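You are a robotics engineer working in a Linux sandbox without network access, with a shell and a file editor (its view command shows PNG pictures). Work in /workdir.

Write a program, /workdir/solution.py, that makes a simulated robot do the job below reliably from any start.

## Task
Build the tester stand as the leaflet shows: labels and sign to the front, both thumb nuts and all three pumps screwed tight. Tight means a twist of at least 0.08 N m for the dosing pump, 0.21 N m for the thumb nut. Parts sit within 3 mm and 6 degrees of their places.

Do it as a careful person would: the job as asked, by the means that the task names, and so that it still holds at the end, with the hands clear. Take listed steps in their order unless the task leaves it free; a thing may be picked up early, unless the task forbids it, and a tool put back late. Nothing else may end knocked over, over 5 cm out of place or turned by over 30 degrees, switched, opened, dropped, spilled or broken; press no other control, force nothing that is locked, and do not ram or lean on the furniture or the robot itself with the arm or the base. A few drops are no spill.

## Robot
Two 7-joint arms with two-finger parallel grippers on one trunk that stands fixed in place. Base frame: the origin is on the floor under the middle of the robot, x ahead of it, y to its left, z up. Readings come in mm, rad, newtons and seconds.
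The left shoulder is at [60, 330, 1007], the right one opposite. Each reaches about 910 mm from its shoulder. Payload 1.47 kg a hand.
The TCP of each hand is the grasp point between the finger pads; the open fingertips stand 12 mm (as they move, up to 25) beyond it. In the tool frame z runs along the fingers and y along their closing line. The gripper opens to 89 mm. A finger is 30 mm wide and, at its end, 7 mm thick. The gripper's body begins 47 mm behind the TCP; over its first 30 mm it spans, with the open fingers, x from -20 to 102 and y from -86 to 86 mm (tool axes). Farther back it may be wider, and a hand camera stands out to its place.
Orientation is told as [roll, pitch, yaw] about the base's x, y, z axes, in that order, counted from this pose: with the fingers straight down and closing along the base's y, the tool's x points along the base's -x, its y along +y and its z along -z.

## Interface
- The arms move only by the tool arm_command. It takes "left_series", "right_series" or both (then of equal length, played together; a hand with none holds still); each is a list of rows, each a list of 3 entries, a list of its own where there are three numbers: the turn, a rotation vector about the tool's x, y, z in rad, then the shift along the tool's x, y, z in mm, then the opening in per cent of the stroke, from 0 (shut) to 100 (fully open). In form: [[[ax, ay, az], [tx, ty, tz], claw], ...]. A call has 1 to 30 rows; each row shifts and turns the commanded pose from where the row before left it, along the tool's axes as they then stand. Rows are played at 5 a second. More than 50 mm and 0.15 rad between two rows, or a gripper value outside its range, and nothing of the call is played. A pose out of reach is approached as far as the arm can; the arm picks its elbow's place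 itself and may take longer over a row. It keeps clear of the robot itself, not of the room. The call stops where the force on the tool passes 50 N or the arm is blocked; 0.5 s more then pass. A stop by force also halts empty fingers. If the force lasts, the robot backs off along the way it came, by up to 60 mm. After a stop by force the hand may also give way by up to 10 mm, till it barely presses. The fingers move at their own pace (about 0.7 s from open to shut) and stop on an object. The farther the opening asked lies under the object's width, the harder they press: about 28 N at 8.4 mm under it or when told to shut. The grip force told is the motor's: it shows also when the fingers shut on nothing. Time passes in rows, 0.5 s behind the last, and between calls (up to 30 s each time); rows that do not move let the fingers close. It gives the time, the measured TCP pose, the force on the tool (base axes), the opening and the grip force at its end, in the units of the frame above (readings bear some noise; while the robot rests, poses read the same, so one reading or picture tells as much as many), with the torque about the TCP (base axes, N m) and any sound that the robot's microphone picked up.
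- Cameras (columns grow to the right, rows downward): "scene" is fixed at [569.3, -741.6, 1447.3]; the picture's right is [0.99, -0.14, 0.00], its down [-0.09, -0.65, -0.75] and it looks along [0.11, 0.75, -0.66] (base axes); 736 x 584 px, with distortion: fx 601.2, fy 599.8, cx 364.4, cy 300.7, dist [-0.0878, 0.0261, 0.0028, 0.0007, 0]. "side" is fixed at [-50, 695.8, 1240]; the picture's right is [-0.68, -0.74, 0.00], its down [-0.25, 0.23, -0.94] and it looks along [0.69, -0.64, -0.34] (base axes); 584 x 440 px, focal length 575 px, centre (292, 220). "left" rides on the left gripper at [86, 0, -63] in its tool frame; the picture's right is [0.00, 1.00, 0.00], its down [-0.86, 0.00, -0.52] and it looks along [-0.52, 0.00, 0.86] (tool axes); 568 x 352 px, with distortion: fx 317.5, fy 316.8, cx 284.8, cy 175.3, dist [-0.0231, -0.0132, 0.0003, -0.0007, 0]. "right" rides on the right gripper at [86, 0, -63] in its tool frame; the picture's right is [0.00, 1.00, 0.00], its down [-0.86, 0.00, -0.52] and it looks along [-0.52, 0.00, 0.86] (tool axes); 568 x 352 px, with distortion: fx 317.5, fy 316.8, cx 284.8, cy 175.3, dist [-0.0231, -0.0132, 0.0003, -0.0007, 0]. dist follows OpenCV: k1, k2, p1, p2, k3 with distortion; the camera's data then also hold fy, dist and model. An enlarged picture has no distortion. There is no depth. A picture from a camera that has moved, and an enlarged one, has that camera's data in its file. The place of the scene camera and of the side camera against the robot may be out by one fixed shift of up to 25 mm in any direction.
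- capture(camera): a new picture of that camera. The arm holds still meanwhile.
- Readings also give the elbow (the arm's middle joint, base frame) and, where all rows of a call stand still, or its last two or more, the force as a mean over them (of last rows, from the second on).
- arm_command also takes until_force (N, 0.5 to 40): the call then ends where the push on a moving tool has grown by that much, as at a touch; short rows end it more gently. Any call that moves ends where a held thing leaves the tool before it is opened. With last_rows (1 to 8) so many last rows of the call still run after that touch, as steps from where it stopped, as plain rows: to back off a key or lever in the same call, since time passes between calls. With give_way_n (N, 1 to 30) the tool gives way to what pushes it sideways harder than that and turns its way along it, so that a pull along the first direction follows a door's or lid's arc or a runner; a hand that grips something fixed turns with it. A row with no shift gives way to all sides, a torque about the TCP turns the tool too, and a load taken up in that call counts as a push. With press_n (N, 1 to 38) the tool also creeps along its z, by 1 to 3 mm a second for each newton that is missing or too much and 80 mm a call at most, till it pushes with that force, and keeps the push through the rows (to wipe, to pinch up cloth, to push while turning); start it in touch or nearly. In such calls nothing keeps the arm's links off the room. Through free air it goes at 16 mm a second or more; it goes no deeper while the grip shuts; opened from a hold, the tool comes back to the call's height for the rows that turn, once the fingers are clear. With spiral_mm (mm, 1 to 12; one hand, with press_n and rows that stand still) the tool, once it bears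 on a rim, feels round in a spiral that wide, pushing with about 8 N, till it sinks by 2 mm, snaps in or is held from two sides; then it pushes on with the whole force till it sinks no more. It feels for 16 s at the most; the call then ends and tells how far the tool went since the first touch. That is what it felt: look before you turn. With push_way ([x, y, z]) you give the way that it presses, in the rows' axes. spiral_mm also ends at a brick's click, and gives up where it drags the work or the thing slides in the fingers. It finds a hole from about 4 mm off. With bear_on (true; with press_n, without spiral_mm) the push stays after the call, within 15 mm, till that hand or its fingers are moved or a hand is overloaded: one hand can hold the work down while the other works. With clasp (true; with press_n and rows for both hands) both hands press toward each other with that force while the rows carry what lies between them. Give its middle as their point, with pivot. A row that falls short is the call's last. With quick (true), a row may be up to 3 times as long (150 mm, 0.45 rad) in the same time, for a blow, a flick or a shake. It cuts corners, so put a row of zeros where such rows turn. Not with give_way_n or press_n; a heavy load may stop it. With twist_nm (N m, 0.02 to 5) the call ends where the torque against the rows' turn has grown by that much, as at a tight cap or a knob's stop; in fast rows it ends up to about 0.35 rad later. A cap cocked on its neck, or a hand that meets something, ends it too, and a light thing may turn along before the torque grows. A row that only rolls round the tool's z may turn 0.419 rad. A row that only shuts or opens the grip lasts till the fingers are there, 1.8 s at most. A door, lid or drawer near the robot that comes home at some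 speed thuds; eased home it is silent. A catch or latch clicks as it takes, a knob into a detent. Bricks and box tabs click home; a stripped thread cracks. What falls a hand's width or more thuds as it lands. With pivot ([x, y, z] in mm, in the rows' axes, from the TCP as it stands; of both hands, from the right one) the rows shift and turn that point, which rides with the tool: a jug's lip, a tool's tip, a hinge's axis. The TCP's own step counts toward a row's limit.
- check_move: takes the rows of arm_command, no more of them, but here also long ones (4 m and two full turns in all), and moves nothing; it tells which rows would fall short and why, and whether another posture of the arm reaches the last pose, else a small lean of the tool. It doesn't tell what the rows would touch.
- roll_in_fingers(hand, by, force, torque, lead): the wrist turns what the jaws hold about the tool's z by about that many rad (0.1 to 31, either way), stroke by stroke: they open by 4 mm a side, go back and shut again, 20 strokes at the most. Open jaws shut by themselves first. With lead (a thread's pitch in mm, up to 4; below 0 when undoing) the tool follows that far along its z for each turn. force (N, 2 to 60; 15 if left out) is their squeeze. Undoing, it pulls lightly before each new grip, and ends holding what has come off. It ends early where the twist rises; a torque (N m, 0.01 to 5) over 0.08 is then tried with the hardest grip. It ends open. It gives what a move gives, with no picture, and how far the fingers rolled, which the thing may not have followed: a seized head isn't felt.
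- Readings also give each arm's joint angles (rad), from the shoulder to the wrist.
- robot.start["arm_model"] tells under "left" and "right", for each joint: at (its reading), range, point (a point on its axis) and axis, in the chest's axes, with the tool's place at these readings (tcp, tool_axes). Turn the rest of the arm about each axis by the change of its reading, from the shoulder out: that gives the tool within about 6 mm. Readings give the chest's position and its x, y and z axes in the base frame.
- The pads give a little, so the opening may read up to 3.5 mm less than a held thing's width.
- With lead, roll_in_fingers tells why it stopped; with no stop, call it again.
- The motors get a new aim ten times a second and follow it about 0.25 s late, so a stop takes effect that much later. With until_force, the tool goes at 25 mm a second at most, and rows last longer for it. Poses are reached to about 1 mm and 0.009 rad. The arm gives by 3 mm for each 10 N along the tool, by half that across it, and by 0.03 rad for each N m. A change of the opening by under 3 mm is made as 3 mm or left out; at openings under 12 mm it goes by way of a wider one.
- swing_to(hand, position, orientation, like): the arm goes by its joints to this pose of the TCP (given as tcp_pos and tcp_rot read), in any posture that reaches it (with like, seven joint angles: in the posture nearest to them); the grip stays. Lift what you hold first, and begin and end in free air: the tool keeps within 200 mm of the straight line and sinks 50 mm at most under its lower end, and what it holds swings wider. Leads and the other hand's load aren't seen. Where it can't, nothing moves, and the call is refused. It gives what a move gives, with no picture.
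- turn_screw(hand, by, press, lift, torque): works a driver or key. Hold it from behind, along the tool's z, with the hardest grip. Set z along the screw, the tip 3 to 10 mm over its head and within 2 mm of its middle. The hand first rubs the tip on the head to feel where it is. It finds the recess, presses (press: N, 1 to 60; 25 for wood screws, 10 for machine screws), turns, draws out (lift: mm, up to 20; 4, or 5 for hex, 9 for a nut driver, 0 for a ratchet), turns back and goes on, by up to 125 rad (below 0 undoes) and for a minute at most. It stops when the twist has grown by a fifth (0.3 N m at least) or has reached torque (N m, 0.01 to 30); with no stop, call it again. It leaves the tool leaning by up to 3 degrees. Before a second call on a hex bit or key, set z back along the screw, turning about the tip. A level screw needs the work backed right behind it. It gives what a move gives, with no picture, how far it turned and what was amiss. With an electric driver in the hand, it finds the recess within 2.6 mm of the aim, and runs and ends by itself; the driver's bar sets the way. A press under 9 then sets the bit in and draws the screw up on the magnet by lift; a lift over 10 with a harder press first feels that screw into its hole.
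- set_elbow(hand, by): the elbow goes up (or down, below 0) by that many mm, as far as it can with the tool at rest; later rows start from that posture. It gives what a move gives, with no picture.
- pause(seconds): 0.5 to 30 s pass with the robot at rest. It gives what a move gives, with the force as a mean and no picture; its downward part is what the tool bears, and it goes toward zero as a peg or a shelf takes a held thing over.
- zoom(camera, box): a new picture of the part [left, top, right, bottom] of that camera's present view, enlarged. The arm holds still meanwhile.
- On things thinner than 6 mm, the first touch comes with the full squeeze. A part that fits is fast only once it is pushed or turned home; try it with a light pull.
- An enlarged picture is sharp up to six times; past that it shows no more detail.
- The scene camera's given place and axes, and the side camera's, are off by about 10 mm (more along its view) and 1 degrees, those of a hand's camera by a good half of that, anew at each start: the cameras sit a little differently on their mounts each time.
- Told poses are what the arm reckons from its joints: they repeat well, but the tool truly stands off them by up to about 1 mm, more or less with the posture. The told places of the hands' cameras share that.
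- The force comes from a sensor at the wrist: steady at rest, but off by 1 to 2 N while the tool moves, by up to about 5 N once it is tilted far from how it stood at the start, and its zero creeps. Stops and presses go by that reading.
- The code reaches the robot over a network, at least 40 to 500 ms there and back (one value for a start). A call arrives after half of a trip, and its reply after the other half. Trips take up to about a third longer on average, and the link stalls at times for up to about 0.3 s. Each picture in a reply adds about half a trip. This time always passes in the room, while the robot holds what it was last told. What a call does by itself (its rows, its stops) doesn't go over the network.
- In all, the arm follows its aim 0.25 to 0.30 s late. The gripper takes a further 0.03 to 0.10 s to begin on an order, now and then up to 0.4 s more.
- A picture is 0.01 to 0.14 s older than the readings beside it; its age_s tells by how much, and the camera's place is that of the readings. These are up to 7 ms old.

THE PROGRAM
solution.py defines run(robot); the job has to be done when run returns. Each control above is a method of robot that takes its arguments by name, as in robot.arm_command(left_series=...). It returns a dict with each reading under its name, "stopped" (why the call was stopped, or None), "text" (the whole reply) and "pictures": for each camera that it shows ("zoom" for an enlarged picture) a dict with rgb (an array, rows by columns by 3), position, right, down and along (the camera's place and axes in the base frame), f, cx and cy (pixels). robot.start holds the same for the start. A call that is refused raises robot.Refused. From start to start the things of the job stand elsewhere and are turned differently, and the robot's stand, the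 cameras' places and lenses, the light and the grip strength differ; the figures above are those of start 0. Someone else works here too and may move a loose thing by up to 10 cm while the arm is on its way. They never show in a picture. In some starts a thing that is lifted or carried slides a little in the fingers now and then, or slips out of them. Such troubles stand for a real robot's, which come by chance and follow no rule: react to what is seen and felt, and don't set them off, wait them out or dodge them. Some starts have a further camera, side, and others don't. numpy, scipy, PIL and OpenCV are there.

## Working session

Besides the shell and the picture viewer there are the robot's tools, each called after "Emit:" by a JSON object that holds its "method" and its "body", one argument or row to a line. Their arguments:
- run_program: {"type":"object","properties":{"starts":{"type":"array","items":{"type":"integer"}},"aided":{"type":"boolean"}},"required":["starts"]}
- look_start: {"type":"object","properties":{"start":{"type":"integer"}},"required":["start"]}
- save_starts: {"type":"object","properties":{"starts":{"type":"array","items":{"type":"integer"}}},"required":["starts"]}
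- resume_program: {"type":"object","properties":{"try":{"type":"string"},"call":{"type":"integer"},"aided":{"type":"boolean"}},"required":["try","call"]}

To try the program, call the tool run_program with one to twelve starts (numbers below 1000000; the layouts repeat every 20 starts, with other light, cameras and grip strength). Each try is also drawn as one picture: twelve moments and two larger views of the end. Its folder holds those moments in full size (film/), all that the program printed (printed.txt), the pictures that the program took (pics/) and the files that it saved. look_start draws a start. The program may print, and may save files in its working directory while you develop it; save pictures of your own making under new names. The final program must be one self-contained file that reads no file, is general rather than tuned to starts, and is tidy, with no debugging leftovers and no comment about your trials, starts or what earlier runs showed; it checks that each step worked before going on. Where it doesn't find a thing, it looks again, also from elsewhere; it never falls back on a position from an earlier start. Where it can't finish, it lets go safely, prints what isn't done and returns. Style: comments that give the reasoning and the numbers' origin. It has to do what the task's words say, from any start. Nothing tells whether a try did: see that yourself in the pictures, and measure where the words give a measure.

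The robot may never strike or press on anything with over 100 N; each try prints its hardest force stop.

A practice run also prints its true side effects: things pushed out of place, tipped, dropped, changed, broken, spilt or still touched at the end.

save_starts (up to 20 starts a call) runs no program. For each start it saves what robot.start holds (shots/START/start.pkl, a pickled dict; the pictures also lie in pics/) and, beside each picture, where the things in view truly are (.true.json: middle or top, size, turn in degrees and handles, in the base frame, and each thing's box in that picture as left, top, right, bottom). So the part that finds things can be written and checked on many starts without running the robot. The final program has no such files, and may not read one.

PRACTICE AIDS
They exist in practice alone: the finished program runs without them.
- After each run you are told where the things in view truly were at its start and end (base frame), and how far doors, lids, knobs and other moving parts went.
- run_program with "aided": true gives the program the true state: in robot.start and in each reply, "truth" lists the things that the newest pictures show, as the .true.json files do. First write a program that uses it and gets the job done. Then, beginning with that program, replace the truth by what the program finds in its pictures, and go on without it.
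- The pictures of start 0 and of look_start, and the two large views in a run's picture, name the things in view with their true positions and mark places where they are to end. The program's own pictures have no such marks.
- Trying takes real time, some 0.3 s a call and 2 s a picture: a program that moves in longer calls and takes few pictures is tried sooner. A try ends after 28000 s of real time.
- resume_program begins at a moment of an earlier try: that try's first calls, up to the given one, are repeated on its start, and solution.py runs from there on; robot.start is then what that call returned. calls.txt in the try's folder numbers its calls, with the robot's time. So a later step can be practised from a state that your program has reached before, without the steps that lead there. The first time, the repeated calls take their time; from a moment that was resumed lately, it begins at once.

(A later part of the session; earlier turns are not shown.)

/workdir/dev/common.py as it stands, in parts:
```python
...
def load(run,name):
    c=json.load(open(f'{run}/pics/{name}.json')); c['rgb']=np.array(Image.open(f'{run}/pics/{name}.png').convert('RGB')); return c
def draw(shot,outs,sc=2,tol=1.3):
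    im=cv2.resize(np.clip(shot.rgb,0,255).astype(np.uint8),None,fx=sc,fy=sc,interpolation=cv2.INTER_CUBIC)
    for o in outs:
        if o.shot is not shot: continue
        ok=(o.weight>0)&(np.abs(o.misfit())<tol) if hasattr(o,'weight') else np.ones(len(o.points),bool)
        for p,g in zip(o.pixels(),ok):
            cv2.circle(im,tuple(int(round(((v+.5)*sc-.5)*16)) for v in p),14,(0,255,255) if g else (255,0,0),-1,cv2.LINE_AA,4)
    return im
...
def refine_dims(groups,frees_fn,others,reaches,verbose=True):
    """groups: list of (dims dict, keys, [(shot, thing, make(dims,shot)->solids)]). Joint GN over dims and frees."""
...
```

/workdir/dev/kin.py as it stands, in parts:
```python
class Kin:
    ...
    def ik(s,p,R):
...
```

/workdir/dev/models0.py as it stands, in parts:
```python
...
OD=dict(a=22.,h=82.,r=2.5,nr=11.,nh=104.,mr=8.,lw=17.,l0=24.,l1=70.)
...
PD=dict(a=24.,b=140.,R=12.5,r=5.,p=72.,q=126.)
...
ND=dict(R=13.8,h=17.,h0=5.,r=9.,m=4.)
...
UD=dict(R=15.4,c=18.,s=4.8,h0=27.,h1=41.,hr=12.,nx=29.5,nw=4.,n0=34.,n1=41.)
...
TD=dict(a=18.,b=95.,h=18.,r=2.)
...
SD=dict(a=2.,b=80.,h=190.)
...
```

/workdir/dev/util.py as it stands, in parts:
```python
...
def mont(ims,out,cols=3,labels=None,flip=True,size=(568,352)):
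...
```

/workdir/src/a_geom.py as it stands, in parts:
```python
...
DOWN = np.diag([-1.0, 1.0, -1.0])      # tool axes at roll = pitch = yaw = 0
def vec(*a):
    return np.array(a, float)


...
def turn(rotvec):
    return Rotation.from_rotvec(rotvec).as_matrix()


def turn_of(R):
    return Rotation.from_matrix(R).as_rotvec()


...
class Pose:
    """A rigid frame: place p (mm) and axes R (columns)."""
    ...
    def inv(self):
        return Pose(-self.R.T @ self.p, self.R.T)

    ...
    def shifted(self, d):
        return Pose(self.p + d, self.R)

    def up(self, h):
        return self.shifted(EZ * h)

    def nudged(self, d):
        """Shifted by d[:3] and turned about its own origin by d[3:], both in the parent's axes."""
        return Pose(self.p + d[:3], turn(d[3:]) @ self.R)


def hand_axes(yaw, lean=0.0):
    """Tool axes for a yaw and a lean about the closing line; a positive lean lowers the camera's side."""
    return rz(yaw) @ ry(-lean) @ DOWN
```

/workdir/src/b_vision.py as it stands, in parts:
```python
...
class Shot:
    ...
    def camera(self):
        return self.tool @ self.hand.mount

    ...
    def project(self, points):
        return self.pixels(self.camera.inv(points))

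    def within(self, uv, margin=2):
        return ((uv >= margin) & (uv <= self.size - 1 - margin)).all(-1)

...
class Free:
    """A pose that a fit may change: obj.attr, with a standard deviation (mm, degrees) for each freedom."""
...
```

```bash
cd /workdir && cat dev/models0.py dev/common.py dev/lib0.py dev/kin.py dev/util.py
```

```text
def dark(rgb): return -rgb.mean(-1)
def white(rgb): return rgb[...,2]
FD=dict(pw=15.5,pe=1.75,fw=15.15,ft=6.9,fe=0.45,gap=0.18,bt=12.,bw=9.,be=6.,L=55.,y0=35.5)
def tip_reach(width,d=FD): return 12+math.sqrt(d['L']**2-(d['y0']-(88.8-width)/2)**2)-math.sqrt(d['L']**2-d['y0']**2)
def finger_solids(width,d=FD):
    tip=tip_reach(width,d); out=[]
    for s in (1,-1):
        y=width/2+d['gap']
        out+=[Box((-d['pw'],13),(s*y,s*(y+2)),(tip-36,tip+d['pe'])),
              Box((-d['fw'],d['fw']),(s*(y+2),s*(y+d['ft'])),(tip-38,tip+d['fe'])),
              Box((-d['bw'],d['bw']),(s*(y+3),s*(y+d['bt'])),(tip-60,tip-d['be']),drawn=False),
              Box((-15,15),(s*(y+2),s*(y+22)),(tip-75,tip-34),drawn=False)]
    return out
def frame(xs,ys,zs,w,r=0.6):
    (x0,x1),(y0,y1)=xs,ys
    return [Box((x0-w,x0),(y0-w,y1+w),zs,r),Box((x1,x1+w),(y0-w,y1+w),zs,r),Box((x0,x1),(y0-w,y0),zs,r),Box((x0,x1),(y1,y1+w),zs,r)]
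BD=dict(hs=10.,tx=-38.,ta=19.,tb=96.,th=16.,px=12.,pa=23.,ph=30.,pitch=70.,sx=55.,sa=2.5,sb=81.,sh=30.,qy=125.,qr=8.,qh=95.,w=3.,ur=4.)
def base_solids(d):
    b=d.get('b',0); S=[Box((-68-b,68+b),(-145-b,145+b),(0,d['hs']),1.0)]
    S+=frame((d['tx']-d['ta'],d['tx']+d['ta']),(-d['tb'],d['tb']),(d['hs']-1,d['th']),d['w'])
    for a in S[1:]: a.drawn=d.get('tray',False)
    for k in (-1,0,1): S+=frame((d['px']-d['pa'],d['px']+d['pa']),(k*d['pitch']-d['pa'],k*d['pitch']+d['pa']),(d['hs']-1,d['ph']),d['w'])
    S+=frame((d['sx']-d['sa'],d['sx']+d['sa']),(-d['sb'],d['sb']),(d['hs']-1,d['sh']),d['w'])
    for k in (-1,1): S+=[Rod(d['px'],k*d['qy'],d['qr'],(d['hs']-1,d['qh']),drawn=d.get('post',False)),Rod(d['px'],k*d['qy'],d['ur'],(d['qh'],123),drawn=False)]
    return S
def wire(shot,thing,sc=3,col=(255,0,0)):
    im=cv2.resize(np.clip(shot.rgb,0,255).astype(np.uint8),None,fx=sc,fy=sc,interpolation=cv2.INTER_CUBIC)
    for th in (thing if isinstance(thing,list) else [thing]):
      pl=th.place(shot); eye=pl.inv(shot.camera.p)
      for s in th.solids:
        for sh,t,p in s.edges(eye,1.5):
            ok=th.hit(eye,unit(sh-eye))[0]>np.linalg.norm(sh-eye,axis=1)-1.5
            for q in shot.project(pl(p[ok])): cv2.circle(im,tuple(int(round(((v+.5)*sc-.5)*16)) for v in q),10,col,-1,cv2.LINE_AA,4)
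    return im

BD.update({'hs': 10.28, 'px': 10.0, 'pa': 22.5, 'ph': 32.68, 'sx': 57.18, 'sa': 2.32, 'sb': 80.26, 'sh': 26.38, 'w': 3.53, 'b': 0,'pitch':72,'th':15,'tx':-38.5,'ta':18.5,'tb':95.5,'qy':126,'qh':91})
def vivid(rgb): return (rgb.max(-1)-rgb.min(-1))/(rgb.max(-1)+25)*100
def bluish(rgb): return (rgb[...,2]-rgb[...,1]*0.5-rgb[...,0]*0.5)/(rgb.mean(-1)+25)*100
OD=dict(a=22.,h=82.,r=2.5,nr=11.,nh=104.,mr=8.,lw=17.,l0=24.,l1=70.)
def bottle_solids(d,s=None): return [Box((-d['a'],d['a']),(-d['a'],d['a']),(0,d['h']),d['r']),Rod(0,0,d['nr'],(d['h']-1,d['nh'])),Rod(0,0,d['mr'],(d['nh'],d['nh']+0.05),own=0),Box((-d['a']-0.05,-d['a']),(-d['lw'],d['lw']),(d['l0'],d['l1']),own=0)]
PD=dict(a=24.,b=140.,R=12.5,r=5.,p=72.,q=126.)
def plate_solids(d,s=None): return [Box((-d['a'],d['a']),(-d['b'],d['b']),(0,5),0.3)]+[Rod(0,k*d['p'],d['R'],(5,5.05),own=0) for k in (-1,0,1)]+[Rod(0,k*d['q'],d['r'],(5,5.05),own=0) for k in (-1,1)]
ND=dict(R=13.8,h=17.,h0=5.,r=9.,m=4.)
def nut_solids(d,s=None): return [Rod(0,0,d['R'],(d['h0'],d['h'])),Rod(0,0,d['r'],(0,d['h0'])),Rod(0,0,d['m'],(d['h'],d['h']+.05),own=0)]
UD=dict(R=15.4,c=18.,s=4.8,h0=27.,h1=41.,hr=12.,nx=29.5,nw=4.,n0=34.,n1=41.)
def pump_solids(d,s=None): return [Rod(0,0,d['R'],(0,d['c']),1.),Rod(0,0,d['s'],(d['c']-1,d['h0']+1)),Rod(0,0,d['hr'],(d['h0'],d['h1']),1.5),Box((-d['nx'],0),(-d['nw'],d['nw']),(d['n0'],d['n1']),1.),Rod(0,0,5.5,(-18,0),drawn=False),Rod(0,0,2,(-75,0),drawn=False)]
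TD=dict(a=18.,b=95.,h=18.,r=2.)
def tray_solids(d,s=None): return [Box((-d['a'],d['a']),(-d['b'],d['b']),(0,d['h']),d['r'])]
SD=dict(a=2.,b=80.,h=190.)
def sign_solids(d,s=None): return [Box((-d['a'],d['a']),(-d['b'],d['b']),(0,d['h']),0.5)]
def truth(k):
    th={}
    for f in glob.glob(f'/workdir/shots/{k%20}/pics/*.true.json'):
        for t in json.load(open(f))['things']: th[(t['name'],tuple(t['centre']))]=t
    return [t for k,t in sorted(th.items())]
import sys,json,glob,time
from PIL import Image
from scipy.optimize import least_squares
exec(open('/workdir/dev/util.py').read())
for _f in sorted(glob.glob('/workdir/src/*.py')): exec(compile(open(_f).read(),_f,'exec'))
class FakeHand:
    def __init__(s,name):
        s.name=name; s.width=88.8
        a=math.radians(31.144)
        s.told_mount=Pose([86.2,0,-62.4],np.array([[0,1,0],[-math.cos(a),0,-math.sin(a)],[-math.sin(a),0,math.cos(a)]]).T); s.mount=s.told_mount; s.pose=Pose()
def load(run,name):
    c=json.load(open(f'{run}/pics/{name}.json')); c['rgb']=np.array(Image.open(f'{run}/pics/{name}.png').convert('RGB')); return c
def draw(shot,outs,sc=2,tol=1.3):
    im=cv2.resize(np.clip(shot.rgb,0,255).astype(np.uint8),None,fx=sc,fy=sc,interpolation=cv2.INTER_CUBIC)
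    for o in outs:
        if o.shot is not shot: continue
        ok=(o.weight>0)&(np.abs(o.misfit())<tol) if hasattr(o,'weight') else np.ones(len(o.points),bool)
        for p,g in zip(o.pixels(),ok):
            cv2.circle(im,tuple(int(round(((v+.5)*sc-.5)*16)) for v in p),14,(0,255,255) if g else (255,0,0),-1,cv2.LINE_AA,4)
    return im
from scipy.spatial import cKDTree
def dep(o,f): return f.obj is o.thing or f.obj is o.shot.hand or f.obj is o.shot or o.shot in getattr(f.obj,'shots',())
def refine_dims(groups,frees_fn,others,reaches,verbose=True):
    """groups: list of (dims dict, keys, [(shot, thing, make(dims,shot)->solids)]). Joint GN over dims and frees."""
    frees=frees_fn(); ends=np.cumsum([len(f.axes) for f in frees]); x=np.zeros(ends[-1])
    for reach in reaches:
        outs=[];cols=[]
        nk=sum(len(g[1]) for g in groups); k0=0
        for d,keys,items in groups:
            for shot,th,make in items:
                th.solids=make(d,shot)
                o=Outline(shot,th,[a for a in others if a is not th]+([] if th.name=='fingers' else [fingers(shot)]))
                if not len(o.points): continue
                o.match(reach*min(2,shot.focal[0]/317.5)); outs.append(o)
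                pl=th.place(shot); eye=pl.inv(shot.camera.p); J=np.zeros((len(o.points),nk))
                P0=np.concatenate([e[2] for s in th.solids if s.drawn for e in s.edges(eye,th.step)]); ii=cKDTree(P0).query(o.points)[1]
                for k,key in enumerate(keys):
                    d2=dict(d); d2[key]+=0.002
                    P=np.concatenate([e[2] for s in make(d2,shot) if s.drawn for e in s.edges(eye,th.step)])
                    Q=P[ii] if len(P)==len(P0) else P[cKDTree(P).query(o.points)[1]]
                    J[:,k0+k]=np.clip(((shot.project(pl(Q))-o.pixels())*o.normal).sum(1)/0.002,-30,30)
                cols.append(J)
            k0+=len(keys)
        es=[o.misfit() for o in outs]; e=np.concatenate(es); J=np.zeros((len(e),len(x)))
        sc=np.concatenate([np.full(len(o.points),min(2,o.shot.focal[0]/317.5)) for o in outs])
        for f,end in zip(frees,ends):
            m=x[end-len(f.axes):end]
            for k,pr in enumerate(np.eye(len(m))*0.01):
                f.set(m+pr); J[:,end-len(m)+k]=(np.concatenate([o.misfit() if dep(o,f) else e0 for o,e0 in zip(outs,es)])-e)/0.01
            f.set(m)
        J=np.c_[J,np.vstack(cols)]
        w=np.concatenate([o.weight for o in outs])*np.clip(1-(e/(reach*sc))**2,0,1)**2/1.5**2
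        N=J.T@(J*w[:,None])+np.diag(np.r_[np.ones(len(x)),np.ones(nk)*0.3])
        dx=np.linalg.solve(N,J.T@(w*e)+np.r_[x,np.zeros(nk)])
        x=x-dx[:len(x)]
        for f,end in zip(frees,ends): f.set(x[end-len(f.axes):end])
        k0=len(x)
        for d,keys,items in groups:
            for key in keys: d[key]-=dx[k0]; k0+=1
    if verbose:
        print('rms',np.sqrt((w*e*e).sum()/w.sum()),'agree',agreement(outs))
        for d,keys,_ in groups: print({k:round(float(d[k]),2) for k in keys})
    return outs
def mstr(H): return '%s %s'%(H.mount.p-H.told_mount.p,np.degrees(turn_of(H.mount.R@H.told_mount.R.T)))
class Link:
    def __init__(s,shots): s.shots=shots; s._t=shots[0].tool; s.t0=s._t
    @property
    def tool(s): return s._t
    @tool.setter
    def tool(s,v):
        s._t=v
        for a in s.shots: a.tool=v
def loadlog(f):
    L=pickle.load(open(f,'rb')); H={n:FakeHand(n) for n in ('left','right')}; out=[]
    for tag,cam,r,c in L:
        H[cam].width=r[cam+'_width']; s=Shot(c,H[cam]); s.tag=tag; s.camtool=s.tool
        s.read=Pose(r[cam+'_tcp_pos'],Rotation.from_euler('xyz',r[cam+'_tcp_rot']).as_matrix()@DOWN); s.tool=s.read; out.append(s)
    return H,out
import numpy as np, cv2, pickle, math
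from scipy.spatial.transform import Rotation as Rot
from PIL import Image
VERB=0
R0=np.diag([-1.,1.,-1.])
def rpy2R(r): return Rot.from_euler('xyz',r).as_matrix()@R0
def R2rpy(R): return Rot.from_matrix(R@R0).as_euler('xyz')
def ori(yaw=0,pitch=0,roll=0):
    return rpy2R(np.radians([roll,pitch,yaw]))
class Arm:
    def __init__(s,robot,name):
        s.r=robot; s.n=name; s.last=robot.start; s.sync(robot.start); s.claw=min(100,robot.start[name+'_width']/0.888)
    def sync(s,rep):
        s.last=rep
        s.p=np.array(rep[s.n+'_tcp_pos'],float); s.R=rpy2R(rep[s.n+'_tcp_rot'])
    def rows(s,p,R,claw=None,step=40,ang=0.14,p0=None,R0_=None):
        p0=s.p if p0 is None else p0; Ra=s.R if R0_ is None else R0_
        claw=s.claw if claw is None else claw
        rv=Rot.from_matrix(Ra.T@R).as_rotvec()
        n=max(1,int(math.ceil(max(np.linalg.norm(p-p0)/step,np.linalg.norm(rv)/ang))))
        out=[];Rc=Ra
        for i in range(n):
            out.append([list(rv/n),list(Rc.T@(p-p0)/n),claw])
            Rc=Rc@Rot.from_rotvec(rv/n).as_matrix()
        return out
    def go(s,p=None,R=None,claw=None,step=40,ang=0.14,**kw):
        p=s.p if p is None else np.array(p,float); R=s.R if R is None else R
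        rows=s.rows(p,R,claw,step,ang)
        if claw is not None: s.claw=claw
        for i in range(0,len(rows),30):
            rep=s.r.arm_command(**{s.n+'_series':rows[i:i+30]},**kw)
            if rep['stopped']: print('STOP',rep['stopped']); break
        s.sync(rep)
        if VERB: print(s.n,'go',np.round(p,1),'->',s.p,np.round(np.degrees(rep[s.n+'_tcp_rot']),1),'F',rep[s.n+'_wrist_force'],'w',rep[s.n+'_width'],'q',rep[s.n+'_joint angles'],list(rep.get('pictures',{})))
        return rep
def proj(c,P):
    d=np.array(P,float)-c['position']
    x,y,z=d@c['right'],d@c['down'],d@c['along']
    return np.stack([c['cx']+c['f']*x/z,c['cy']+c['f']*y/z],-1)
def zoom_at(robot,cam,c,P,half):
    u,v=proj(c,P); h,w=c['rgb'].shape[:2]
    hw=half; hh=half*h/w
    u=np.clip(u,hw,w-hw); v=np.clip(v,hh,h-hh)
    return robot.zoom(camera=cam,box=[int(u-hw),int(v-hh),int(u+hw),int(v+hh)])['pictures']['zoom']
def swing(a,K,p,R):
    q,e=K.ik(np.array(p,float),R)
    rep=a.r.swing_to(hand=a.n,position=[float(x) for x in p],orientation=[float(x) for x in R2rpy(R)],like=[float(x) for x in q])
    a.sync(rep)
    if VERB: print(a.n,'swing',p,'->',a.p,np.round(np.degrees(rep[a.n+'_tcp_rot']),1),'q',rep[a.n+'_joint angles'],np.round(q,2),rep['clock'],rep['stopped'])
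    return rep
LOG=[]
def snap(robot,cam,tag,pts=(),half=100):
    r=robot.pause(seconds=0.5); c=robot.capture(camera=cam)['pictures'][cam]
    LOG.append((tag,cam,{k:v for k,v in r.items() if k!='pictures'},c))
    for P in pts:
        z=zoom_at(robot,cam,c,P,half)
        LOG.append((tag+'z',cam,{k:v for k,v in r.items() if k!='pictures'},z))
    return c
def dump(): pickle.dump(LOG,open('log.pkl','wb'))
class Kin:
    def __init__(s,start,name):
        m=start['arm_model'][name]
        A=np.array(start['chest axes'],float).T; c=np.array(start['chest position'],float)
        s.at=np.array(m['at']); s.lim=np.array(m['range'])
        s.pt=np.array(m['point'])@A.T+c; s.ax=np.array(m['axis'])@A.T
        s.ax/=np.linalg.norm(s.ax,axis=1)[:,None]
        s.p0=A@np.array(m['tcp'])+c; s.R0=A@np.array(m['tool_axes']).T
        s.sh=s.pt[0]; s.sgn=np.sign(s.ax[0,2])
    def fk(s,q):
        R=np.eye(3);t=np.zeros(3);ax=[];pt=[]
        Rs=Rot.from_rotvec(s.ax*(q-s.at)[:,None]).as_matrix()
        for i in range(7):
            ax.append(R@s.ax[i]);pt.append(R@s.pt[i]+t)
            t=t+R@(s.pt[i]-Rs[i]@s.pt[i]); R=R@Rs[i]
        return R@s.p0+t,R@s.R0,np.array(ax),np.array(pt)
    def ik(s,p,R):
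        d=p-247*R[:,2]-s.sh; az=math.atan2(d[1],d[0])
        yaw=math.atan2(-R[1,0],-R[0,0])
        q=np.array([s.sgn*az,0.5,0,1.4,0,1.1,0.])
        _,Rq,ax,_=s.fk(q)
        rv=Rot.from_matrix(R@Rq.T).as_rotvec(); q[6]=rv@ax[6]
        for it in range(60):
            pq,Rq,ax,pt=s.fk(q)
            e=np.r_[p-pq,300*Rot.from_matrix(R@Rq.T).as_rotvec()]
            if np.linalg.norm(e)<0.05: break
            J=np.r_[np.cross(ax,pq-pt).T,300*ax.T]; J[:,2]*=0.3
            dq=J.T@np.linalg.solve(J@J.T+100*np.eye(6),e); dq[2]*=0.3
            q+=dq*min(1,0.4/np.abs(dq).max())
        q[6]=(q[6]+np.pi)%(2*np.pi)-np.pi
        return q,np.linalg.norm(e)
import pickle,numpy as np,cv2
np.set_printoptions(precision=2,suppress=True,linewidth=200)
def mont(ims,out,cols=3,labels=None,flip=True,size=(568,352)):
    o=[]
    for i,im in enumerate(ims):
        if im.ndim==2: im=np.dstack([im]*3)
        im=np.clip(im,0,255).astype(np.uint8)
        im=np.ascontiguousarray(im[::-1,::-1,::-1] if flip else im[:,:,::-1])
        if size: im=cv2.resize(im,size,interpolation=cv2.INTER_AREA)
        cv2.putText(im,str(labels[i] if labels else i),(5,15),0,0.5,(0,255,255)); o.append(im)
    while len(o)%cols: o.append(o[0]*0)
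    cv2.imwrite(out,np.vstack([np.hstack(o[i:i+cols]) for i in range(0,len(o),cols)]))
```

View /workdir/start0/pics/000_scene.png

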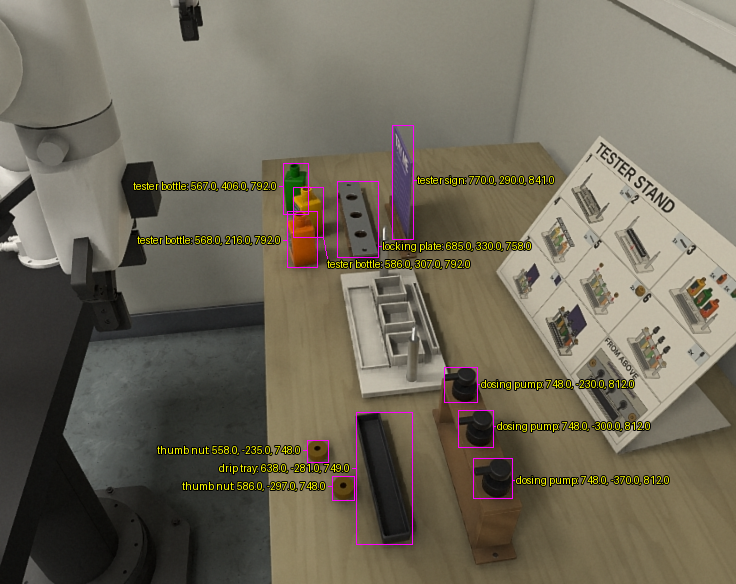

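```bash
cd /workdir && cat dev/g7.py dev/g5.py dev/e5.py; cat shots/0/pics/000_scene.true.json | head -c 3000; ls shots/0/pics
```

```text
exec(open('dev/common.py').read()); exec(open('dev/models0.py').read())
M=pickle.load(open('dev/mounts0.pkl','rb')); i=0; W=[]
for k in (1,2,3,4):
    H,S=loadlog(f'runs/009_start{k}/log.pkl')
    for h in H.values(): h.mount=Pose(M[0][i],M[1][i]); i+=1
    T=[Thing('base',base_solids(BD),white,Pose([700,0,740]),3.0,True)]
    for t in truth(k):
        n=t['name'].split()[-1]; P=Pose(t['centre'][:2]+[t['foot_top_z'][0]],rz(t['yaw']+90))
        if n=='bottle': T.append(Thing(n,bottle_solids(OD),vivid,P))
        if n=='plate': T.append(Thing(n,plate_solids(PD),bluish,P))
        if n=='nut': T.append(Thing(n,nut_solids(ND),vivid,P))
        if n=='pump': T.append(Thing(n,pump_solids(UD),dark,P.shifted([7,0,75])))
        if n=='tray': T.append(Thing(n,tray_solids(TD),dark,P))
        if n=='sign': T.append(Thing(n,sign_solids(SD),bluish,P))
    W.append((k,S,T))
if __name__=='__main__':
    k,S,T=W[0]; ps=[s for s in S if s.tag=='partsz']
    mont([wire(ps[i],T,2) for i in (0,1,4,5,6,7)],'pics/a.png',2,size=(900,558))
exec(open('dev/g4.py').read())
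BD.update(b=0.2,th=15,tx=-38,ta=19,tb=96,qy=125.5,qh=92,pa=22.7,w=3.4,sa=2.3,sb=80.6)
keys=['hs','px','pa','ph','sx','sa','sb','sh','w','b']
base.solids=base_solids(BD)
for h in hands:
    ls=[l for l in links if l.shots[0].hand is h]
    f=[Free(h,'mount',[9,9,9,1.7,1.7,1.7])]+[Free(l,'tool',[.4,.4,.4,.07,.07,.07]) for l in ls]
    o=fit([(s,base) for s in bs if s.hand is h and s.tag=='base'],f,[],[3,2,2])
    o=fit([(s,base) for s in bs if s.hand is h],f,[],[4,3])
    for l in ls: l.tool=l.t0
def rep(o):
  for h in hands:
    ls=[l for l in links if l.shots[0].hand is h]
    print(mstr(h),round(agreement([a for a in o if a.shot.hand is h and a.thing is not base]),2),'dev',np.std([l.tool.p-l.t0.p for l in ls],0),'cam',np.std([l.tool.p-l.shots[0].camtool.p for l in ls],0),np.mean([l.tool.p-l.t0.p for l in ls],0),np.mean([l.tool.p-l.shots[0].camtool.p for l in ls],0),np.degrees(np.std([turn_of(l.tool.R@l.t0.R.T) for l in ls],0)))
def frees():
    for l in links: l.tool=l.t0
    return [Free(h,'mount',[9,9,9,1.7,1.7,1.7]) for h in hands]+[Free(l,'tool',[.4,.4,.4,.07,.07,.07]) for l in links]
G=(BD,keys,[(s,base,lambda d,s:base_solids(d)) for s in bs])
o=refine_dims([G],frees,[],[2,2,2,1.5,1.5,1.5]); rep(o)
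fing=[(s,fingers(s),lambda d,s:finger_solids(s.width,d)) for i,s in enumerate(shots) if s.tag=='finger' or (s.tag=='base' and i%3==0)]
FD.update(fe=0,pe=0)
GF=(FD,['pw','pe','fw','ft','fe','gap'],fing)
o=refine_dims([GF],lambda:[Free(base,'pose',[.01,0,0,0,0,0])],[],[8,6,5,4,4,3,3])
GF=(FD,['pw','pe','fw','ft','fe','gap','y0'],fing)
o=refine_dims([G,GF],frees,[],[2,2,2,1.5,1.5,1.5]); rep(o)
pickle.dump(([h.mount.p for h in hands],[h.mount.R for h in hands],[(l.tool.p,l.tool.R) for l in links]),open('dev/mounts0.pkl','wb'))
fs=[s for s in shots if s.tag=='finger']
mont([draw(s,o) for s in (bs[3],bs[8],fs[1],fs[5])],'pics/a.png',2,size=(900,558))
def look(a,tgt,yaw,pitch,dist):
    R=Rot.from_euler('z',yaw,degrees=True).as_matrix()@ori(0,pitch)
    al=R@np.array([-0.52,0,0.855]); cam=np.array(tgt)-al*dist
    return cam-R@np.array([86,0,-63.]),R
def run(robot):
    np.set_printoptions(precision=2,suppress=True,linewidth=200)
    L=Arm(robot,'left'); Rr=Arm(robot,'right')
    KL=Kin(robot.start,'left');KR=Kin(robot.start,'right')
    swing(Rr,KR,[450,-330,1020],ori(-30))
    swing(L,KL,[500,150,1020],ori(0))
    for a,K,sg in ((L,KL,1),(Rr,KR,-1)):
        for tgt,yaw,pitch,dist in [((700,0,770),0,0,330),((690,0,760),0,0,240),((700,0,790),0,-28,250),((700,30*sg,780),45*sg,0,280),((690,0,770),90*sg,0,290),((670,30*sg,770),125*sg,25,300),((660,20*sg,770),160*sg,31,290)]:
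            p,R=look(a,tgt,yaw,pitch,dist)
            q,e=K.ik(p,R)
            if e>1: print('skip',yaw); continue
            a.go(p,R)
            snap(robot,a.n,'base',[(712,110,800),(690,0,770),(712,-110,800)] if yaw==0 and pitch<0 else [],110)
        a.go([500,300*sg,1020],ori(60*sg))
        if sg==1:
            views=[((580,300,790),0,0,330),((685,330,760),10,10,290),((720,300,800),20,-15,380),((640,330,780),85,10,340)]
        else:
            views=[((620,-270,750),0,0,280),((748,-300,840),-10,-30,230),((748,-300,840),-50,-10,230),((640,-280,760),-90,15,280)]
        for tgt,yaw,pitch,dist in views:
            p,R=look(a,tgt,yaw,pitch,dist)
            q,e=K.ik(p,R)
            if e>1: print('skip',yaw,p); continue
            a.go(p,R)
            snap(robot,a.n,'parts',[tgt],110)
        a.go([500,300*sg,1000],ori(20*sg))
        for cl in (60,35,100):
            a.go(claw=cl); robot.pause(seconds=0.5)
            snap(robot,a.n,'finger')
    dump()
{"time_s": 0.0, "things": [{"name": "tester bottle", "centre": [586.0, 307.0, 792.0], "size": [44.0, 44.0, 104.0], "yaw": -70.0, "tilt": 0, "foot_top_z": [740.0, 844.0], "box": [293, 187, 323, 237]}, {"name": "tester bottle", "centre": [567.0, 406.0, 792.0], "size": [44.0, 44.0, 104.0], "yaw": -103.0, "tilt": 0, "foot_top_z": [740.0, 844.0], "box": [283, 163, 308, 214]}, {"name": "tester bottle", "centre": [568.0, 216.0, 792.0], "size": [44.0, 44.0, 104.0], "yaw": -81.0, "tilt": 0, "foot_top_z": [740.0, 844.0], "box": [287, 211, 317, 267]}, {"name": "locking plate", "centre": [685.0, 330.0, 758.0], "size": [280.0, 48.0, 5.0], "yaw": -90.0, "tilt": 0, "foot_top_z": [756.0, 761.0], "box": [337, 181, 378, 257]}, {"name": "drip tray", "centre": [638.0, -281.0, 749.0], "size": [190.0, 36.0, 18.0], "yaw": -87.0, "tilt":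 0, "foot_top_z": [740.0, 758.0], "box": [356, 412, 412, 544]}, {"name": "tester sign", "centre": [770.0, 290.0, 841.0], "size": [160.0, 4.0, 190.0], "yaw": -90.0, "tilt": 0, "foot_top_z": [746.0, 936.0], "box": [392, 125, 413, 239]}, {"name": "dosing pump", "centre": [748.0, -230.0, 812.0], "size": [31.0, 45.0, 116.0], "yaw": -90.0, "tilt": 0, "foot_top_z": [754.0, 870.0], "box": [444, 367, 477, 402]}, {"name": "dosing pump", "centre": [748.0, -300.0, 812.0], "size": [31.0, 45.0, 116.0], "yaw": -90.0, "tilt": 0, "foot_top_z": [754.0, 870.0], "box": [458, 410, 493, 447]}, {"name": "dosing pump", "centre": [748.0, -370.0, 812.0], "size": [31.0, 45.0, 116.0], "yaw": -90.0, "tilt": 0, "foot_top_z": [754.0, 870.0], "box": [473, 458, 512, 498]}, {"name": "thumb nut", "centre": [558.0, -235.0, 748.0], "size": [28.0, 28.0, 17.0], "yaw": -74.0, "tilt": 0, "foot_top_z": [740.0, 757.0], "box": [307, 440, 328, 462]}, {"name": "thumb nut", "centre": [586.0, -297.0, 748.0], "size": [28.0, 28.0, 17.0], "yaw": -90.0, "tilt": 0, "foot_top_z": [740.0, 757.0], "box": [332, 476, 354, 500]}]}000_left.json
000_left.png
000_left.true.json
000_right.json
000_right.png
000_right.true.json
000_scene.json
000_scene.png
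000_scene.true.json
000_side.json
000_side.png
000_side.true.json
```

```bash
cd /workdir && cat > dev/g8.py <<'E'
__name__='x'
exec(open('dev/g7.py').read())
OD.update(h=80.,nr=11.2,lw=17.8,l0=23.,l1=71.); UD.update(h1=39.5,n0=30.,n1=36.,c=17.5)
spec={'bottle':(OD,['a','h','nr','nh','mr','lw','l0','l1'],bottle_solids),'plate':(PD,['a','b','R','r','p','q'],plate_solids),'nut':(ND,['R','h','h0','m'],nut_solids),'pump':(UD,['R','c','s','h0','h1','hr','nx','nw','n0','n1'],pump_solids),'tray':(TD,['a','b','h'],tray_solids),'sign':(SD,['b','h'],sign_solids)}
import sys
for n in sys.argv[1:]:
    d,keys,mk=spec[n]; items=[]; things=[]
    for k,S,T in W:
        for th in T:
            if th.name!=n: continue
            th.solids=mk(d); things.append(th); ss=[s for s in S if s.tag in('parts','partsz') and s.within(s.project(th.pose([0,0,5])),-50) and s.camera.inv(th.pose.p)[2]>50 and np.linalg.norm(s.camera.p-th.pose.p)<450]
            th.p0=th.pose; th.oth=T
            fit([(s,th) for s in ss if s.tag=='parts'],[Free(th,'pose',[2,2,1,0,0,3])],T,[4,3,2])
            items+=[(s,th,mk) for s in ss]
    # occlusion handled per start
    _O=Outline
    def Outline(shot,th,oth,creases=True,_O=_O): return _O(shot,th,[a for a in getattr(th,'oth',[]) if a is not th]+oth,creases)
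    zs=0.3 if n in('bottle','nut','tray') else 2
    o=refine_dims([(d,keys,items)],lambda:[Free(th,'pose',[2,2,zs,0,0,3]) for th in things],[],[2,2,2,1.5,1.5,1.5])
    Outline=_O
    print(n,np.mean([th.pose.p-th.p0.p for th in things],0),np.std([th.pose.p-th.p0.p for th in things],0),[round(th.pose.yaw-th.p0.yaw,1) for th in things])
    sh=[s for s,_,_ in items if s.tag=='partsz']; sh=list(dict.fromkeys(sh))
    mont([draw(s,o,2,2) for s in sh[:4]],f'pics/a_{n}.png',2,size=(900,558))
E
time python dev/g8.py bottle plate nut pump tray sign
```

```text
rms 0.47944582370976707 agree 0.9092272045795284
{'a': 21.62, 'h': 80.45, 'nr': 10.42, 'nh': 103.07, 'mr': 7.52, 'lw': 16.86, 'l0': 25.34, 'l1': 70.23}
bottle [ 0.09  0.15 -1.52] [0.53 0.59 0.88] [-1.6, 0.6, -0.7, 1.0, 1.5, 0.5, -0.2, 0.7, -0.3, 0.5, -0.5, -0.4]
rms 0.5790255182987148 agree 0.8741642788920726
{'a': 23.66, 'b': 138.91, 'R': 12.64, 'r': 4.8, 'p': 71.56, 'q': 125.09}
plate [-0.3  -0.6  -1.23] [0.26 0.45 0.95] [-0.0, -0.1, 0.0, -0.0]
rms 0.4423821749931527 agree 0.9372647427854455
{'R': 13.69, 'h': 15.15, 'h0': 3.02, 'm': 3.82}
nut [ 0.1   0.23 -0.94] [0.68 0.47 0.35] [0.0, 0.0, 0.0, 0.0, 0.0, 0.0, 0.0, 0.0]
rms 0.5426905315320748 agree 0.863231850117096
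{'R': 15.45, 'c': 15.81, 's': 4.8, 'h0': 26.33, 'h1': 37.77, 'hr': 11.56, 'nx': 28.09, 'nw': 3.72, 'n0': 30.17, 'n1': 36.3}
pump [-0.38  0.26  1.75] [0.32 0.76 0.48] [2.2, 0.8, 0.5, 3.6, 2.0, -0.9, 1.8, 1.0, 0.3, 3.4, 1.9, 0.7]
rms 0.3041452039946374 agree 0.7623485554520038
{'a': 17.98, 'b': 94.85, 'h': 17.86}
tray [ 0.68  0.84 -2.67] [0.82 0.62 1.42] [-0.1, 0.2, 0.2, 0.4]
rms 0.36578090164593624 agree 0.5408015451472719
{'b': 79.52, 'h': 190.8}
sign [ 0.41 -0.53 -3.9 ] [1.19 0.44 0.81] [2.3, -0.1, -0.2, 0.1]
real	0m18.574s
user	0m20.479s
sys	0m0.572s
```

```bash
cd /workdir && cat dev/g4.py; python - <<'E'
import pickle
s=pickle.load(open('shots/0/start.pkl','rb'))
print(s.keys()); print(s['text'][:1500])
for n in ('left','right'):
    m=s['arm_model'][n]
    for k,v in m.items(): print(n,k,v)
E
```

```text
exec(open('dev/common.py').read()); exec(open('dev/models0.py').read())
BD.update({'hs': 10., 'tx': -38, 'ta': 19.5, 'tb': 96.5, 'th': 15, 'px': 10., 'pa': 23, 'ph': 32., 'pitch': 72, 'sx': 57, 'sa': 2.5, 'sb': 81, 'sh': 26, 'w': 3,'qy':126,'qh':92})
FD['fe']=2
base=Thing('base',base_solids(BD),white,Pose([700,0,740]),3.0,True)
hands=[];shots=[]
for k in (1,2,3,4):
    H,S=loadlog(f'runs/009_start{k}/log.pkl'); shots+=S
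    for h in H.values():
        hands.append(h); outs=[]; ag=[]
        for s in S:
            if s.hand is h and s.tag=='base':
                ax=s.camera.R
                sc=search([s],base,[Pose([700,0,740],rz(a)) for a in (-1,0,1)],grid((16,1.5),(16,1.5),(12,4))@ax.T,[])
                o=fit([(s,base)],[Free(base,'pose',[5,5,5,.7,.7,.7])],[],[4,3,3,2]); outs+=o; ag.append(agreement(o))
        base.pose=Pose([700,0,740])
        solve(outs,[Free(h,'mount',[5,5,5,.7,.7,.7])],[60,30,10,5,3]); print(k,h.name,mstr(h),agreement(outs),np.array(ag))
links=[]
for s in shots:
    if s.focal[0]<400: links.append([s])
    else: links[-1].append(s)
links=[Link(l) for l in links if l[0].tag=='base']
keys=[k for k in BD if k not in('qy','qr','qh','ur')]
bs=[s for s in shots if s.tag.startswith('base')]
for h in hands: h.m0=h.mount
frees=[Free(h,'mount',[9,9,9,1.7,1.7,1.7]) for h in hands]+[Free(l,'tool',[.4,.4,.4,.07,.07,.07]) for l in links]
dict_keys(['stopped', 'text', 'clock', 'left_tcp_pos', 'left_tcp_rot', 'left_wrist_force', 'left_moment', 'left_width', 'left_gripper_force', 'left_joint angles', 'left_elbow', 'right_tcp_pos', 'right_tcp_rot', 'right_wrist_force', 'right_moment', 'right_width', 'right_gripper_force', 'right_joint angles', 'right_elbow', 'chest position', 'chest axes', 'pictures', 'arm_model'])
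clock: 0.0
left_tcp_pos: [388.7, 558.7, 1092.5]
left_tcp_rot: [0.0, 0.002, 0.0]
left_wrist_force: [0.0, 0.0, 0.0]
left_moment: [0.0, 0.0, 0.0]
left_width: 88.8
left_gripper_force: 0.1
left_joint angles: [-0.578, -0.26, -0.026, 1.951, -0.009, 1.45, 2.539]
left_elbow: [39.1, 318.0, 1304.0]
right_tcp_pos: [385.9, -255.0, 1078.7]
right_tcp_rot: [-0.002, -0.002, 0.0]
right_wrist_force: [0.0, 0.0, 0.0]
right_moment: [0.0, 0.0, 0.0]
right_width: 88.8
right_gripper_force: 0.0
right_joint angles: [1.302, -0.744, -0.723, 2.152, -0.466, 1.59, -2.426]
right_elbow: [48.0, -502.1, 1248.9]
chest position: [-0.2, 0.0, 1007.0]
chest axes: [[1.0, -0.0004, 0.0], [0.0004, 1.0, 0.0], [0.0, 0.0, 1.0]]
left at [-0.57823, -0.26058, -0.02548, 1.95198, -0.00785, 1.45089, 2.53963]
left range [[-3.05433, 3.05433], [-2.02458, 2.05949], [-3.05433, 3.05433], [-0.05236, 3.15905], [-3.05433, 3.05433], [-1.65806, 3.10669], [-3.05433, 3.05433]]
left point [[60.0, 330.0, 0.0], [60.0, 330.0, 0.0], [-3.2, 288.7, 283.1], [38.5, 317.6, 296.6], [326.1, 515.8, 332.3], [326.1, 515.8, 332.3], [388.7, 558.9, 235.3]]
left axis [[0.0, 0.0, -1.0], [-0.5466, 0.8374, 0.0], [0.2158, 0.1408, -0.9662], [-0.567, 0.8237, -0.0066], [-0.8182, -0.5622, 0.1204], [-0.5662, 0.8243, 0.0013], [0.0014, -0.0006, 1.0]]
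left slides [False, False, False, False, False, False, False]
left tcp [388.5, 559.0, 85.5]
left tool_axes [[-1.0, 0.0002, 0.0013], [0.0002, 1.0, 0.0006], [-0.0014, 0.0006, -1.0]]
right at [1.30184, -0.74316, -0.72187, 2.15269, -0.466, 1.58999, -2.42531]
right range [[-3.05433, 3.05433], [-2.02458, 2.05949], [-3.05433, 3.05433], [-0.05236, 3.15905], [-3.05433, 3.05433], [-1.65806, 3.10669], [-3.05433, 3.05433]]
right point [[60.0, -330.0, 0.0], [60.0, -330.0, 0.0], [7.3, -521.1, 215.7], [48.5, -502.4, 242.4], [328.4, -304.4, 318.4], [328.4, -304.4, 318.4], [385.9, -254.6, 221.5]]
right axis [[0.0, 0.0, 1.0], [-0.964, 0.2657, 0.0], [-0.1798, -0.6523, 0.7363], [-0.5943, 0.6685, 0.4471], [0.7537, 0.6569, 0.0196], [-0.657, 0.7539, -0.0023], [0.0018, -0.0014, -1.0]]
right slides [False, False, False, False, False, False, False]
right tcp [386.1, -254.8, 71.7]
right tool_axes [[-1.0, -0.0004, -0.0018], [-0.0004, 1.0, -0.0014], [0.0018, -0.0014, -1.0]]
```

```bash
cd /workdir && cat > dev/g9.py <<'E'
__name__='x'
exec(open('dev/g7.py').read())
k,S,T=W[1]
ps=[s for s in S if s.tag=='basez']
mont([ps[i].rgb for i in (0,1,2,4)],'pics/a.png',2,size=(900,558))
E
python dev/g9.py
```

```text
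(no output)
```

View /workdir/pics/a.png

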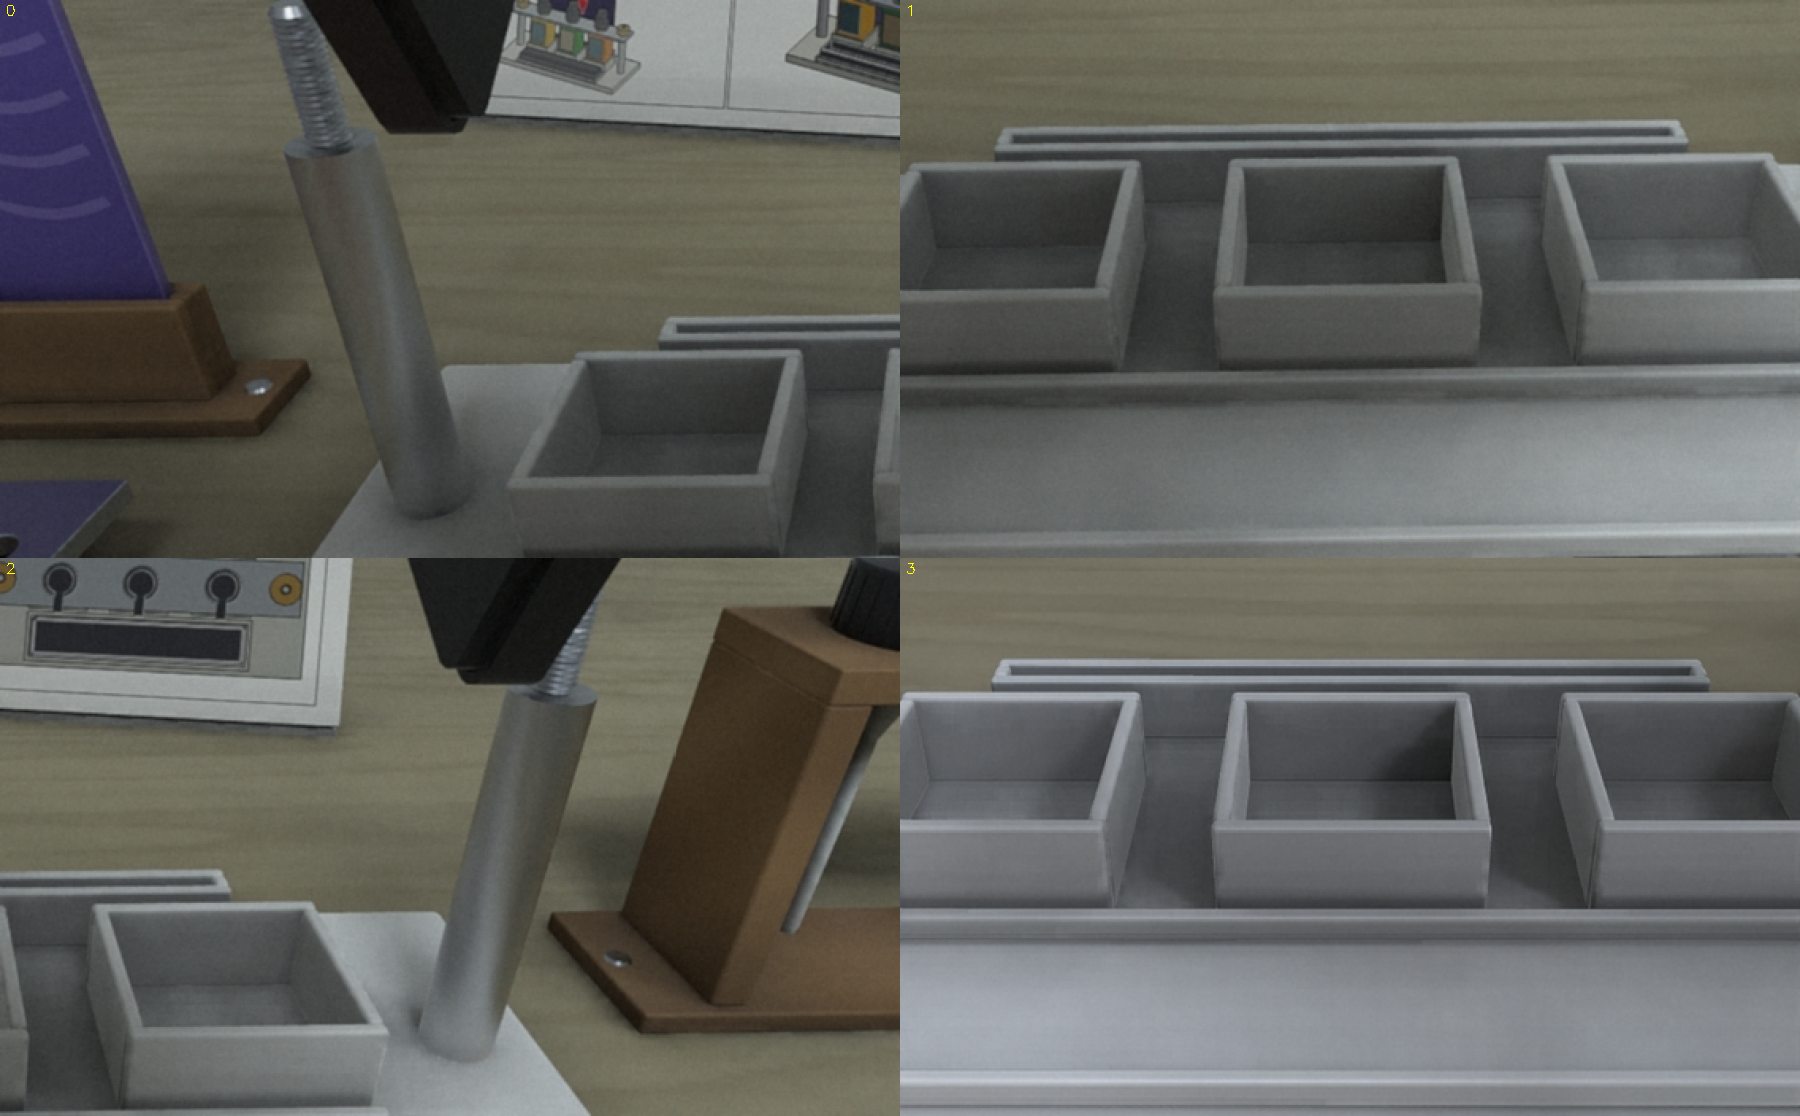

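```bash
cd /workdir && cat > dev/lib1.py <<'E'
import pickle
np.set_printoptions(precision=2,suppress=True,linewidth=200)
VERB=1
STROKE=88.8
class Hand:
    def __init__(s,robot,name):
        s.robot,s.name=robot,name
        s.read(robot.start); s.aim=s.pose; s.opening=s.width if robot.start[name+'_gripper_force']<3 else max(0,s.width-9)
        s.kin=Kin(robot.start,name) if 'arm_model' in robot.start else None
    def read(s,r):
        n=s.name; s.reply=r
        s.pose=Pose(r[n+'_tcp_pos'],Rotation.from_euler('xyz',r[n+'_tcp_rot']).as_matrix()@DOWN)
        s.force=np.array(r[n+'_wrist_force']); s.moment=np.array(r[n+'_moment']); s.width=r[n+'_width']; s.squeeze=r[n+'_gripper_force']; s.joints=np.array(r[n+'_joint angles'])
        return r
    def show(s,tag):
        r=s.reply
        print('%-12s t=%.1f %s F%s M%s w=%.1f g=%.1f %s %s'%(tag,r['clock'],s.pose,s.force,s.moment,s.width,s.squeeze,r['stopped'] or '',{k:v for k,v in r.items() if not k.startswith(('left_','right_','chest')) and k not in('text','stopped','clock','pictures')} or ''))
    def path(s,goal,step=45,angle=0.14,start=None,pivot=(0,0,0)):
        a=s.aim if start is None else start
        rv=turn_of(a.R.T@goal.R); pa,pb=a(pivot),goal(pivot)
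        n=max(1,math.ceil(max((np.linalg.norm(pb-pa)+np.linalg.norm(np.cross(rv,pivot)))/step,np.linalg.norm(rv)/angle)))
        out=[]
        for i in range(1,n+1):
            R=a.R@turn(rv*i/n); out.append(Pose(pa+(pb-pa)*i/n-R@np.array(pivot,float),R))
        return out
    def rows(s,poses):
        out=[];a=s.aim
        for b in poses:
            d=a.inv@b; out.append([turn_of(d.R).tolist(),d.p.tolist(),float(np.clip(100*s.opening/STROKE,0,100))]); a=b
        return out
    def play(s,poses,tag='',**kw):
        for i in range(0,len(poses),30):
            part=poses[i:i+30]
            r=s.read(s.robot.arm_command(**{s.name+'_series':s.rows(part)},**kw))
            s.aim=part[-1]
            if r['stopped'] or 'press_n' in kw or 'give_way_n' in kw: s.aim=s.pose
            if r['stopped']: break
        if VERB and tag: s.show(tag)
        return r
    def go(s,*goals,step=45,angle=0.14,still=0,tag='',pivot=(0,0,0),**kw):
        poses=[];a=s.aim
        for g in goals: poses+=s.path(g,step,angle,a,pivot); a=g
        return s.play(poses+[a]*still,tag,**kw)
    def exact(s,goal,tol=0.25,tag='',**kw):
        s.go(goal,still=2,**kw)
        for i in range(4):
            e=goal.p-s.pose.p; w=turn_of(goal.R@s.pose.R.T)
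            if np.linalg.norm(e)<tol and np.linalg.norm(w)<0.004: break
            s.go(s.aim.nudged(np.r_[e,w]),still=1)
        s.aim=goal
        if tag: s.show(tag+' %d'%i)
    def grip(s,mm,tag=''):
        s.opening=mm; return s.play([s.aim],tag)
    def rest(s,tag='',t=0.5):
        s.read(s.robot.pause(seconds=t))
        if tag: s.show(tag)
    def swing(s,goal,tag=''):
        q,e=s.kin.ik(goal.p,goal.R)
        s.read(s.robot.swing_to(hand=s.name,position=goal.p.tolist(),orientation=Rotation.from_matrix(goal.R@DOWN).as_euler('xyz').tolist(),like=q.tolist()))
        s.aim=s.pose
        if tag: s.show(tag)
    def touch(s,d,force=3,step=2,tag=''):
        return s.go(s.aim.shifted(np.array(d,float)),step=step,until_force=force,tag=tag)
    def snap(s,tag,cam=None,box=None):
        cam=cam or s.name
        c=(s.robot.zoom(camera=cam,box=box)['pictures']['zoom'] if box else s.robot.capture(camera=cam)['pictures'][cam])
        LOG.append((tag,cam,{k:v for k,v in s.reply.items() if k not in('pictures','arm_model')},c)); return c
    def stretch(s,pose):
        sh=vec(60,330 if s.name=='left' else -330,1007); z=pose.R[:,2]; d=pose.p-247*z-sh
        return math.hypot(d@z,np.linalg.norm(d-(d@z)*z)-76)
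LOG=[]
def dump(): pickle.dump(LOG,open('log.pkl','wb'))
def P(x,y,z,yaw,lean=0): return Pose([x,y,z],hand_axes(yaw,lean))
E
cat > dev/mk.sh <<'E'
#!/bin/bash
cd /workdir
( cat src/a_geom.py; echo "Rot=Rotation"; cat dev/kin.py dev/lib1.py "$@" ) > solution.py
E
chmod +x dev/mk.sh
cat > dev/e6.py <<'E'
def run(robot):
    L,R=Hand(robot,'left'),Hand(robot,'right')
    R.swing(P(500,-330,1000,-90),'swing')
    R.go(P(560,-150,950,-150))
    for tgt in [(710,0,865),(710,0,955),(710,72,865),(710,72,955),(755,-230,950),(710,-72,865),(710,-72,955)]:
        out=[]
        for lean in (0,2,4,6,8,10,13,16,20,24,28):
            g=P(*tgt,-180+(25 if tgt[1]>-100 else 8),-lean)
            r=robot.check_move(right_series=R.rows(R.path(g,60,.1)))
            out.append((lean,round(R.stretch(g)),r['text'][:90]))
            if 'short' not in r['text'] or 'no row' in r['text'].lower(): break
        print(tgt,out[-2:])
    R.grip(0,'shut')
    def probe(tag,x,y,z,yaw=-90,lean=0,d=14):
        R.go(P(x,y,R.aim.p[2],yaw,lean)); R.exact(P(x,y,z+24.3+8,yaw,lean))
        R.touch([0,0,-d],2,1); R.rest(); print(tag,R.pose,R.force,'z',R.pose.p[2]-24.3+R.force[2]*0.0)
        R.go(R.aim.up(25))
    R.go(P(600,-130,900,-90))
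    probe('table',600,-150,740)
    R.go(R.aim.up(15))
    probe('slab corner',655,-122,751)
    probe('recess',660,-60,751)
    probe('rim front',640,-60,757)
    R.go(P(660,-60,830,-90))
    probe('pocket',686,-72,773)
    R.go(P(686,-72,910,-90))
    probe('stud',710,-126,862)
    # lateral probes of the recess
    R.go(P(660,-60,910,-90)); R.exact(P(660,-60,753+24.3+2,-90),tag='in')
    R.touch([-18,0,0],2,1); R.rest('front wall'); R.go(P(660,-60,779.3,-90))
    R.touch([18,0,0],2,1); R.rest('back wall'); R.go(P(660,-60,779.3,-90))
    R.touch([0,-28,0],2,1); R.rest('end wall'); R.go(P(660,-60,779.3,-90))
    R.go(P(660,-60,900,-90))
E
dev/mk.sh dev/e6.py
```

```text
(no output)
```

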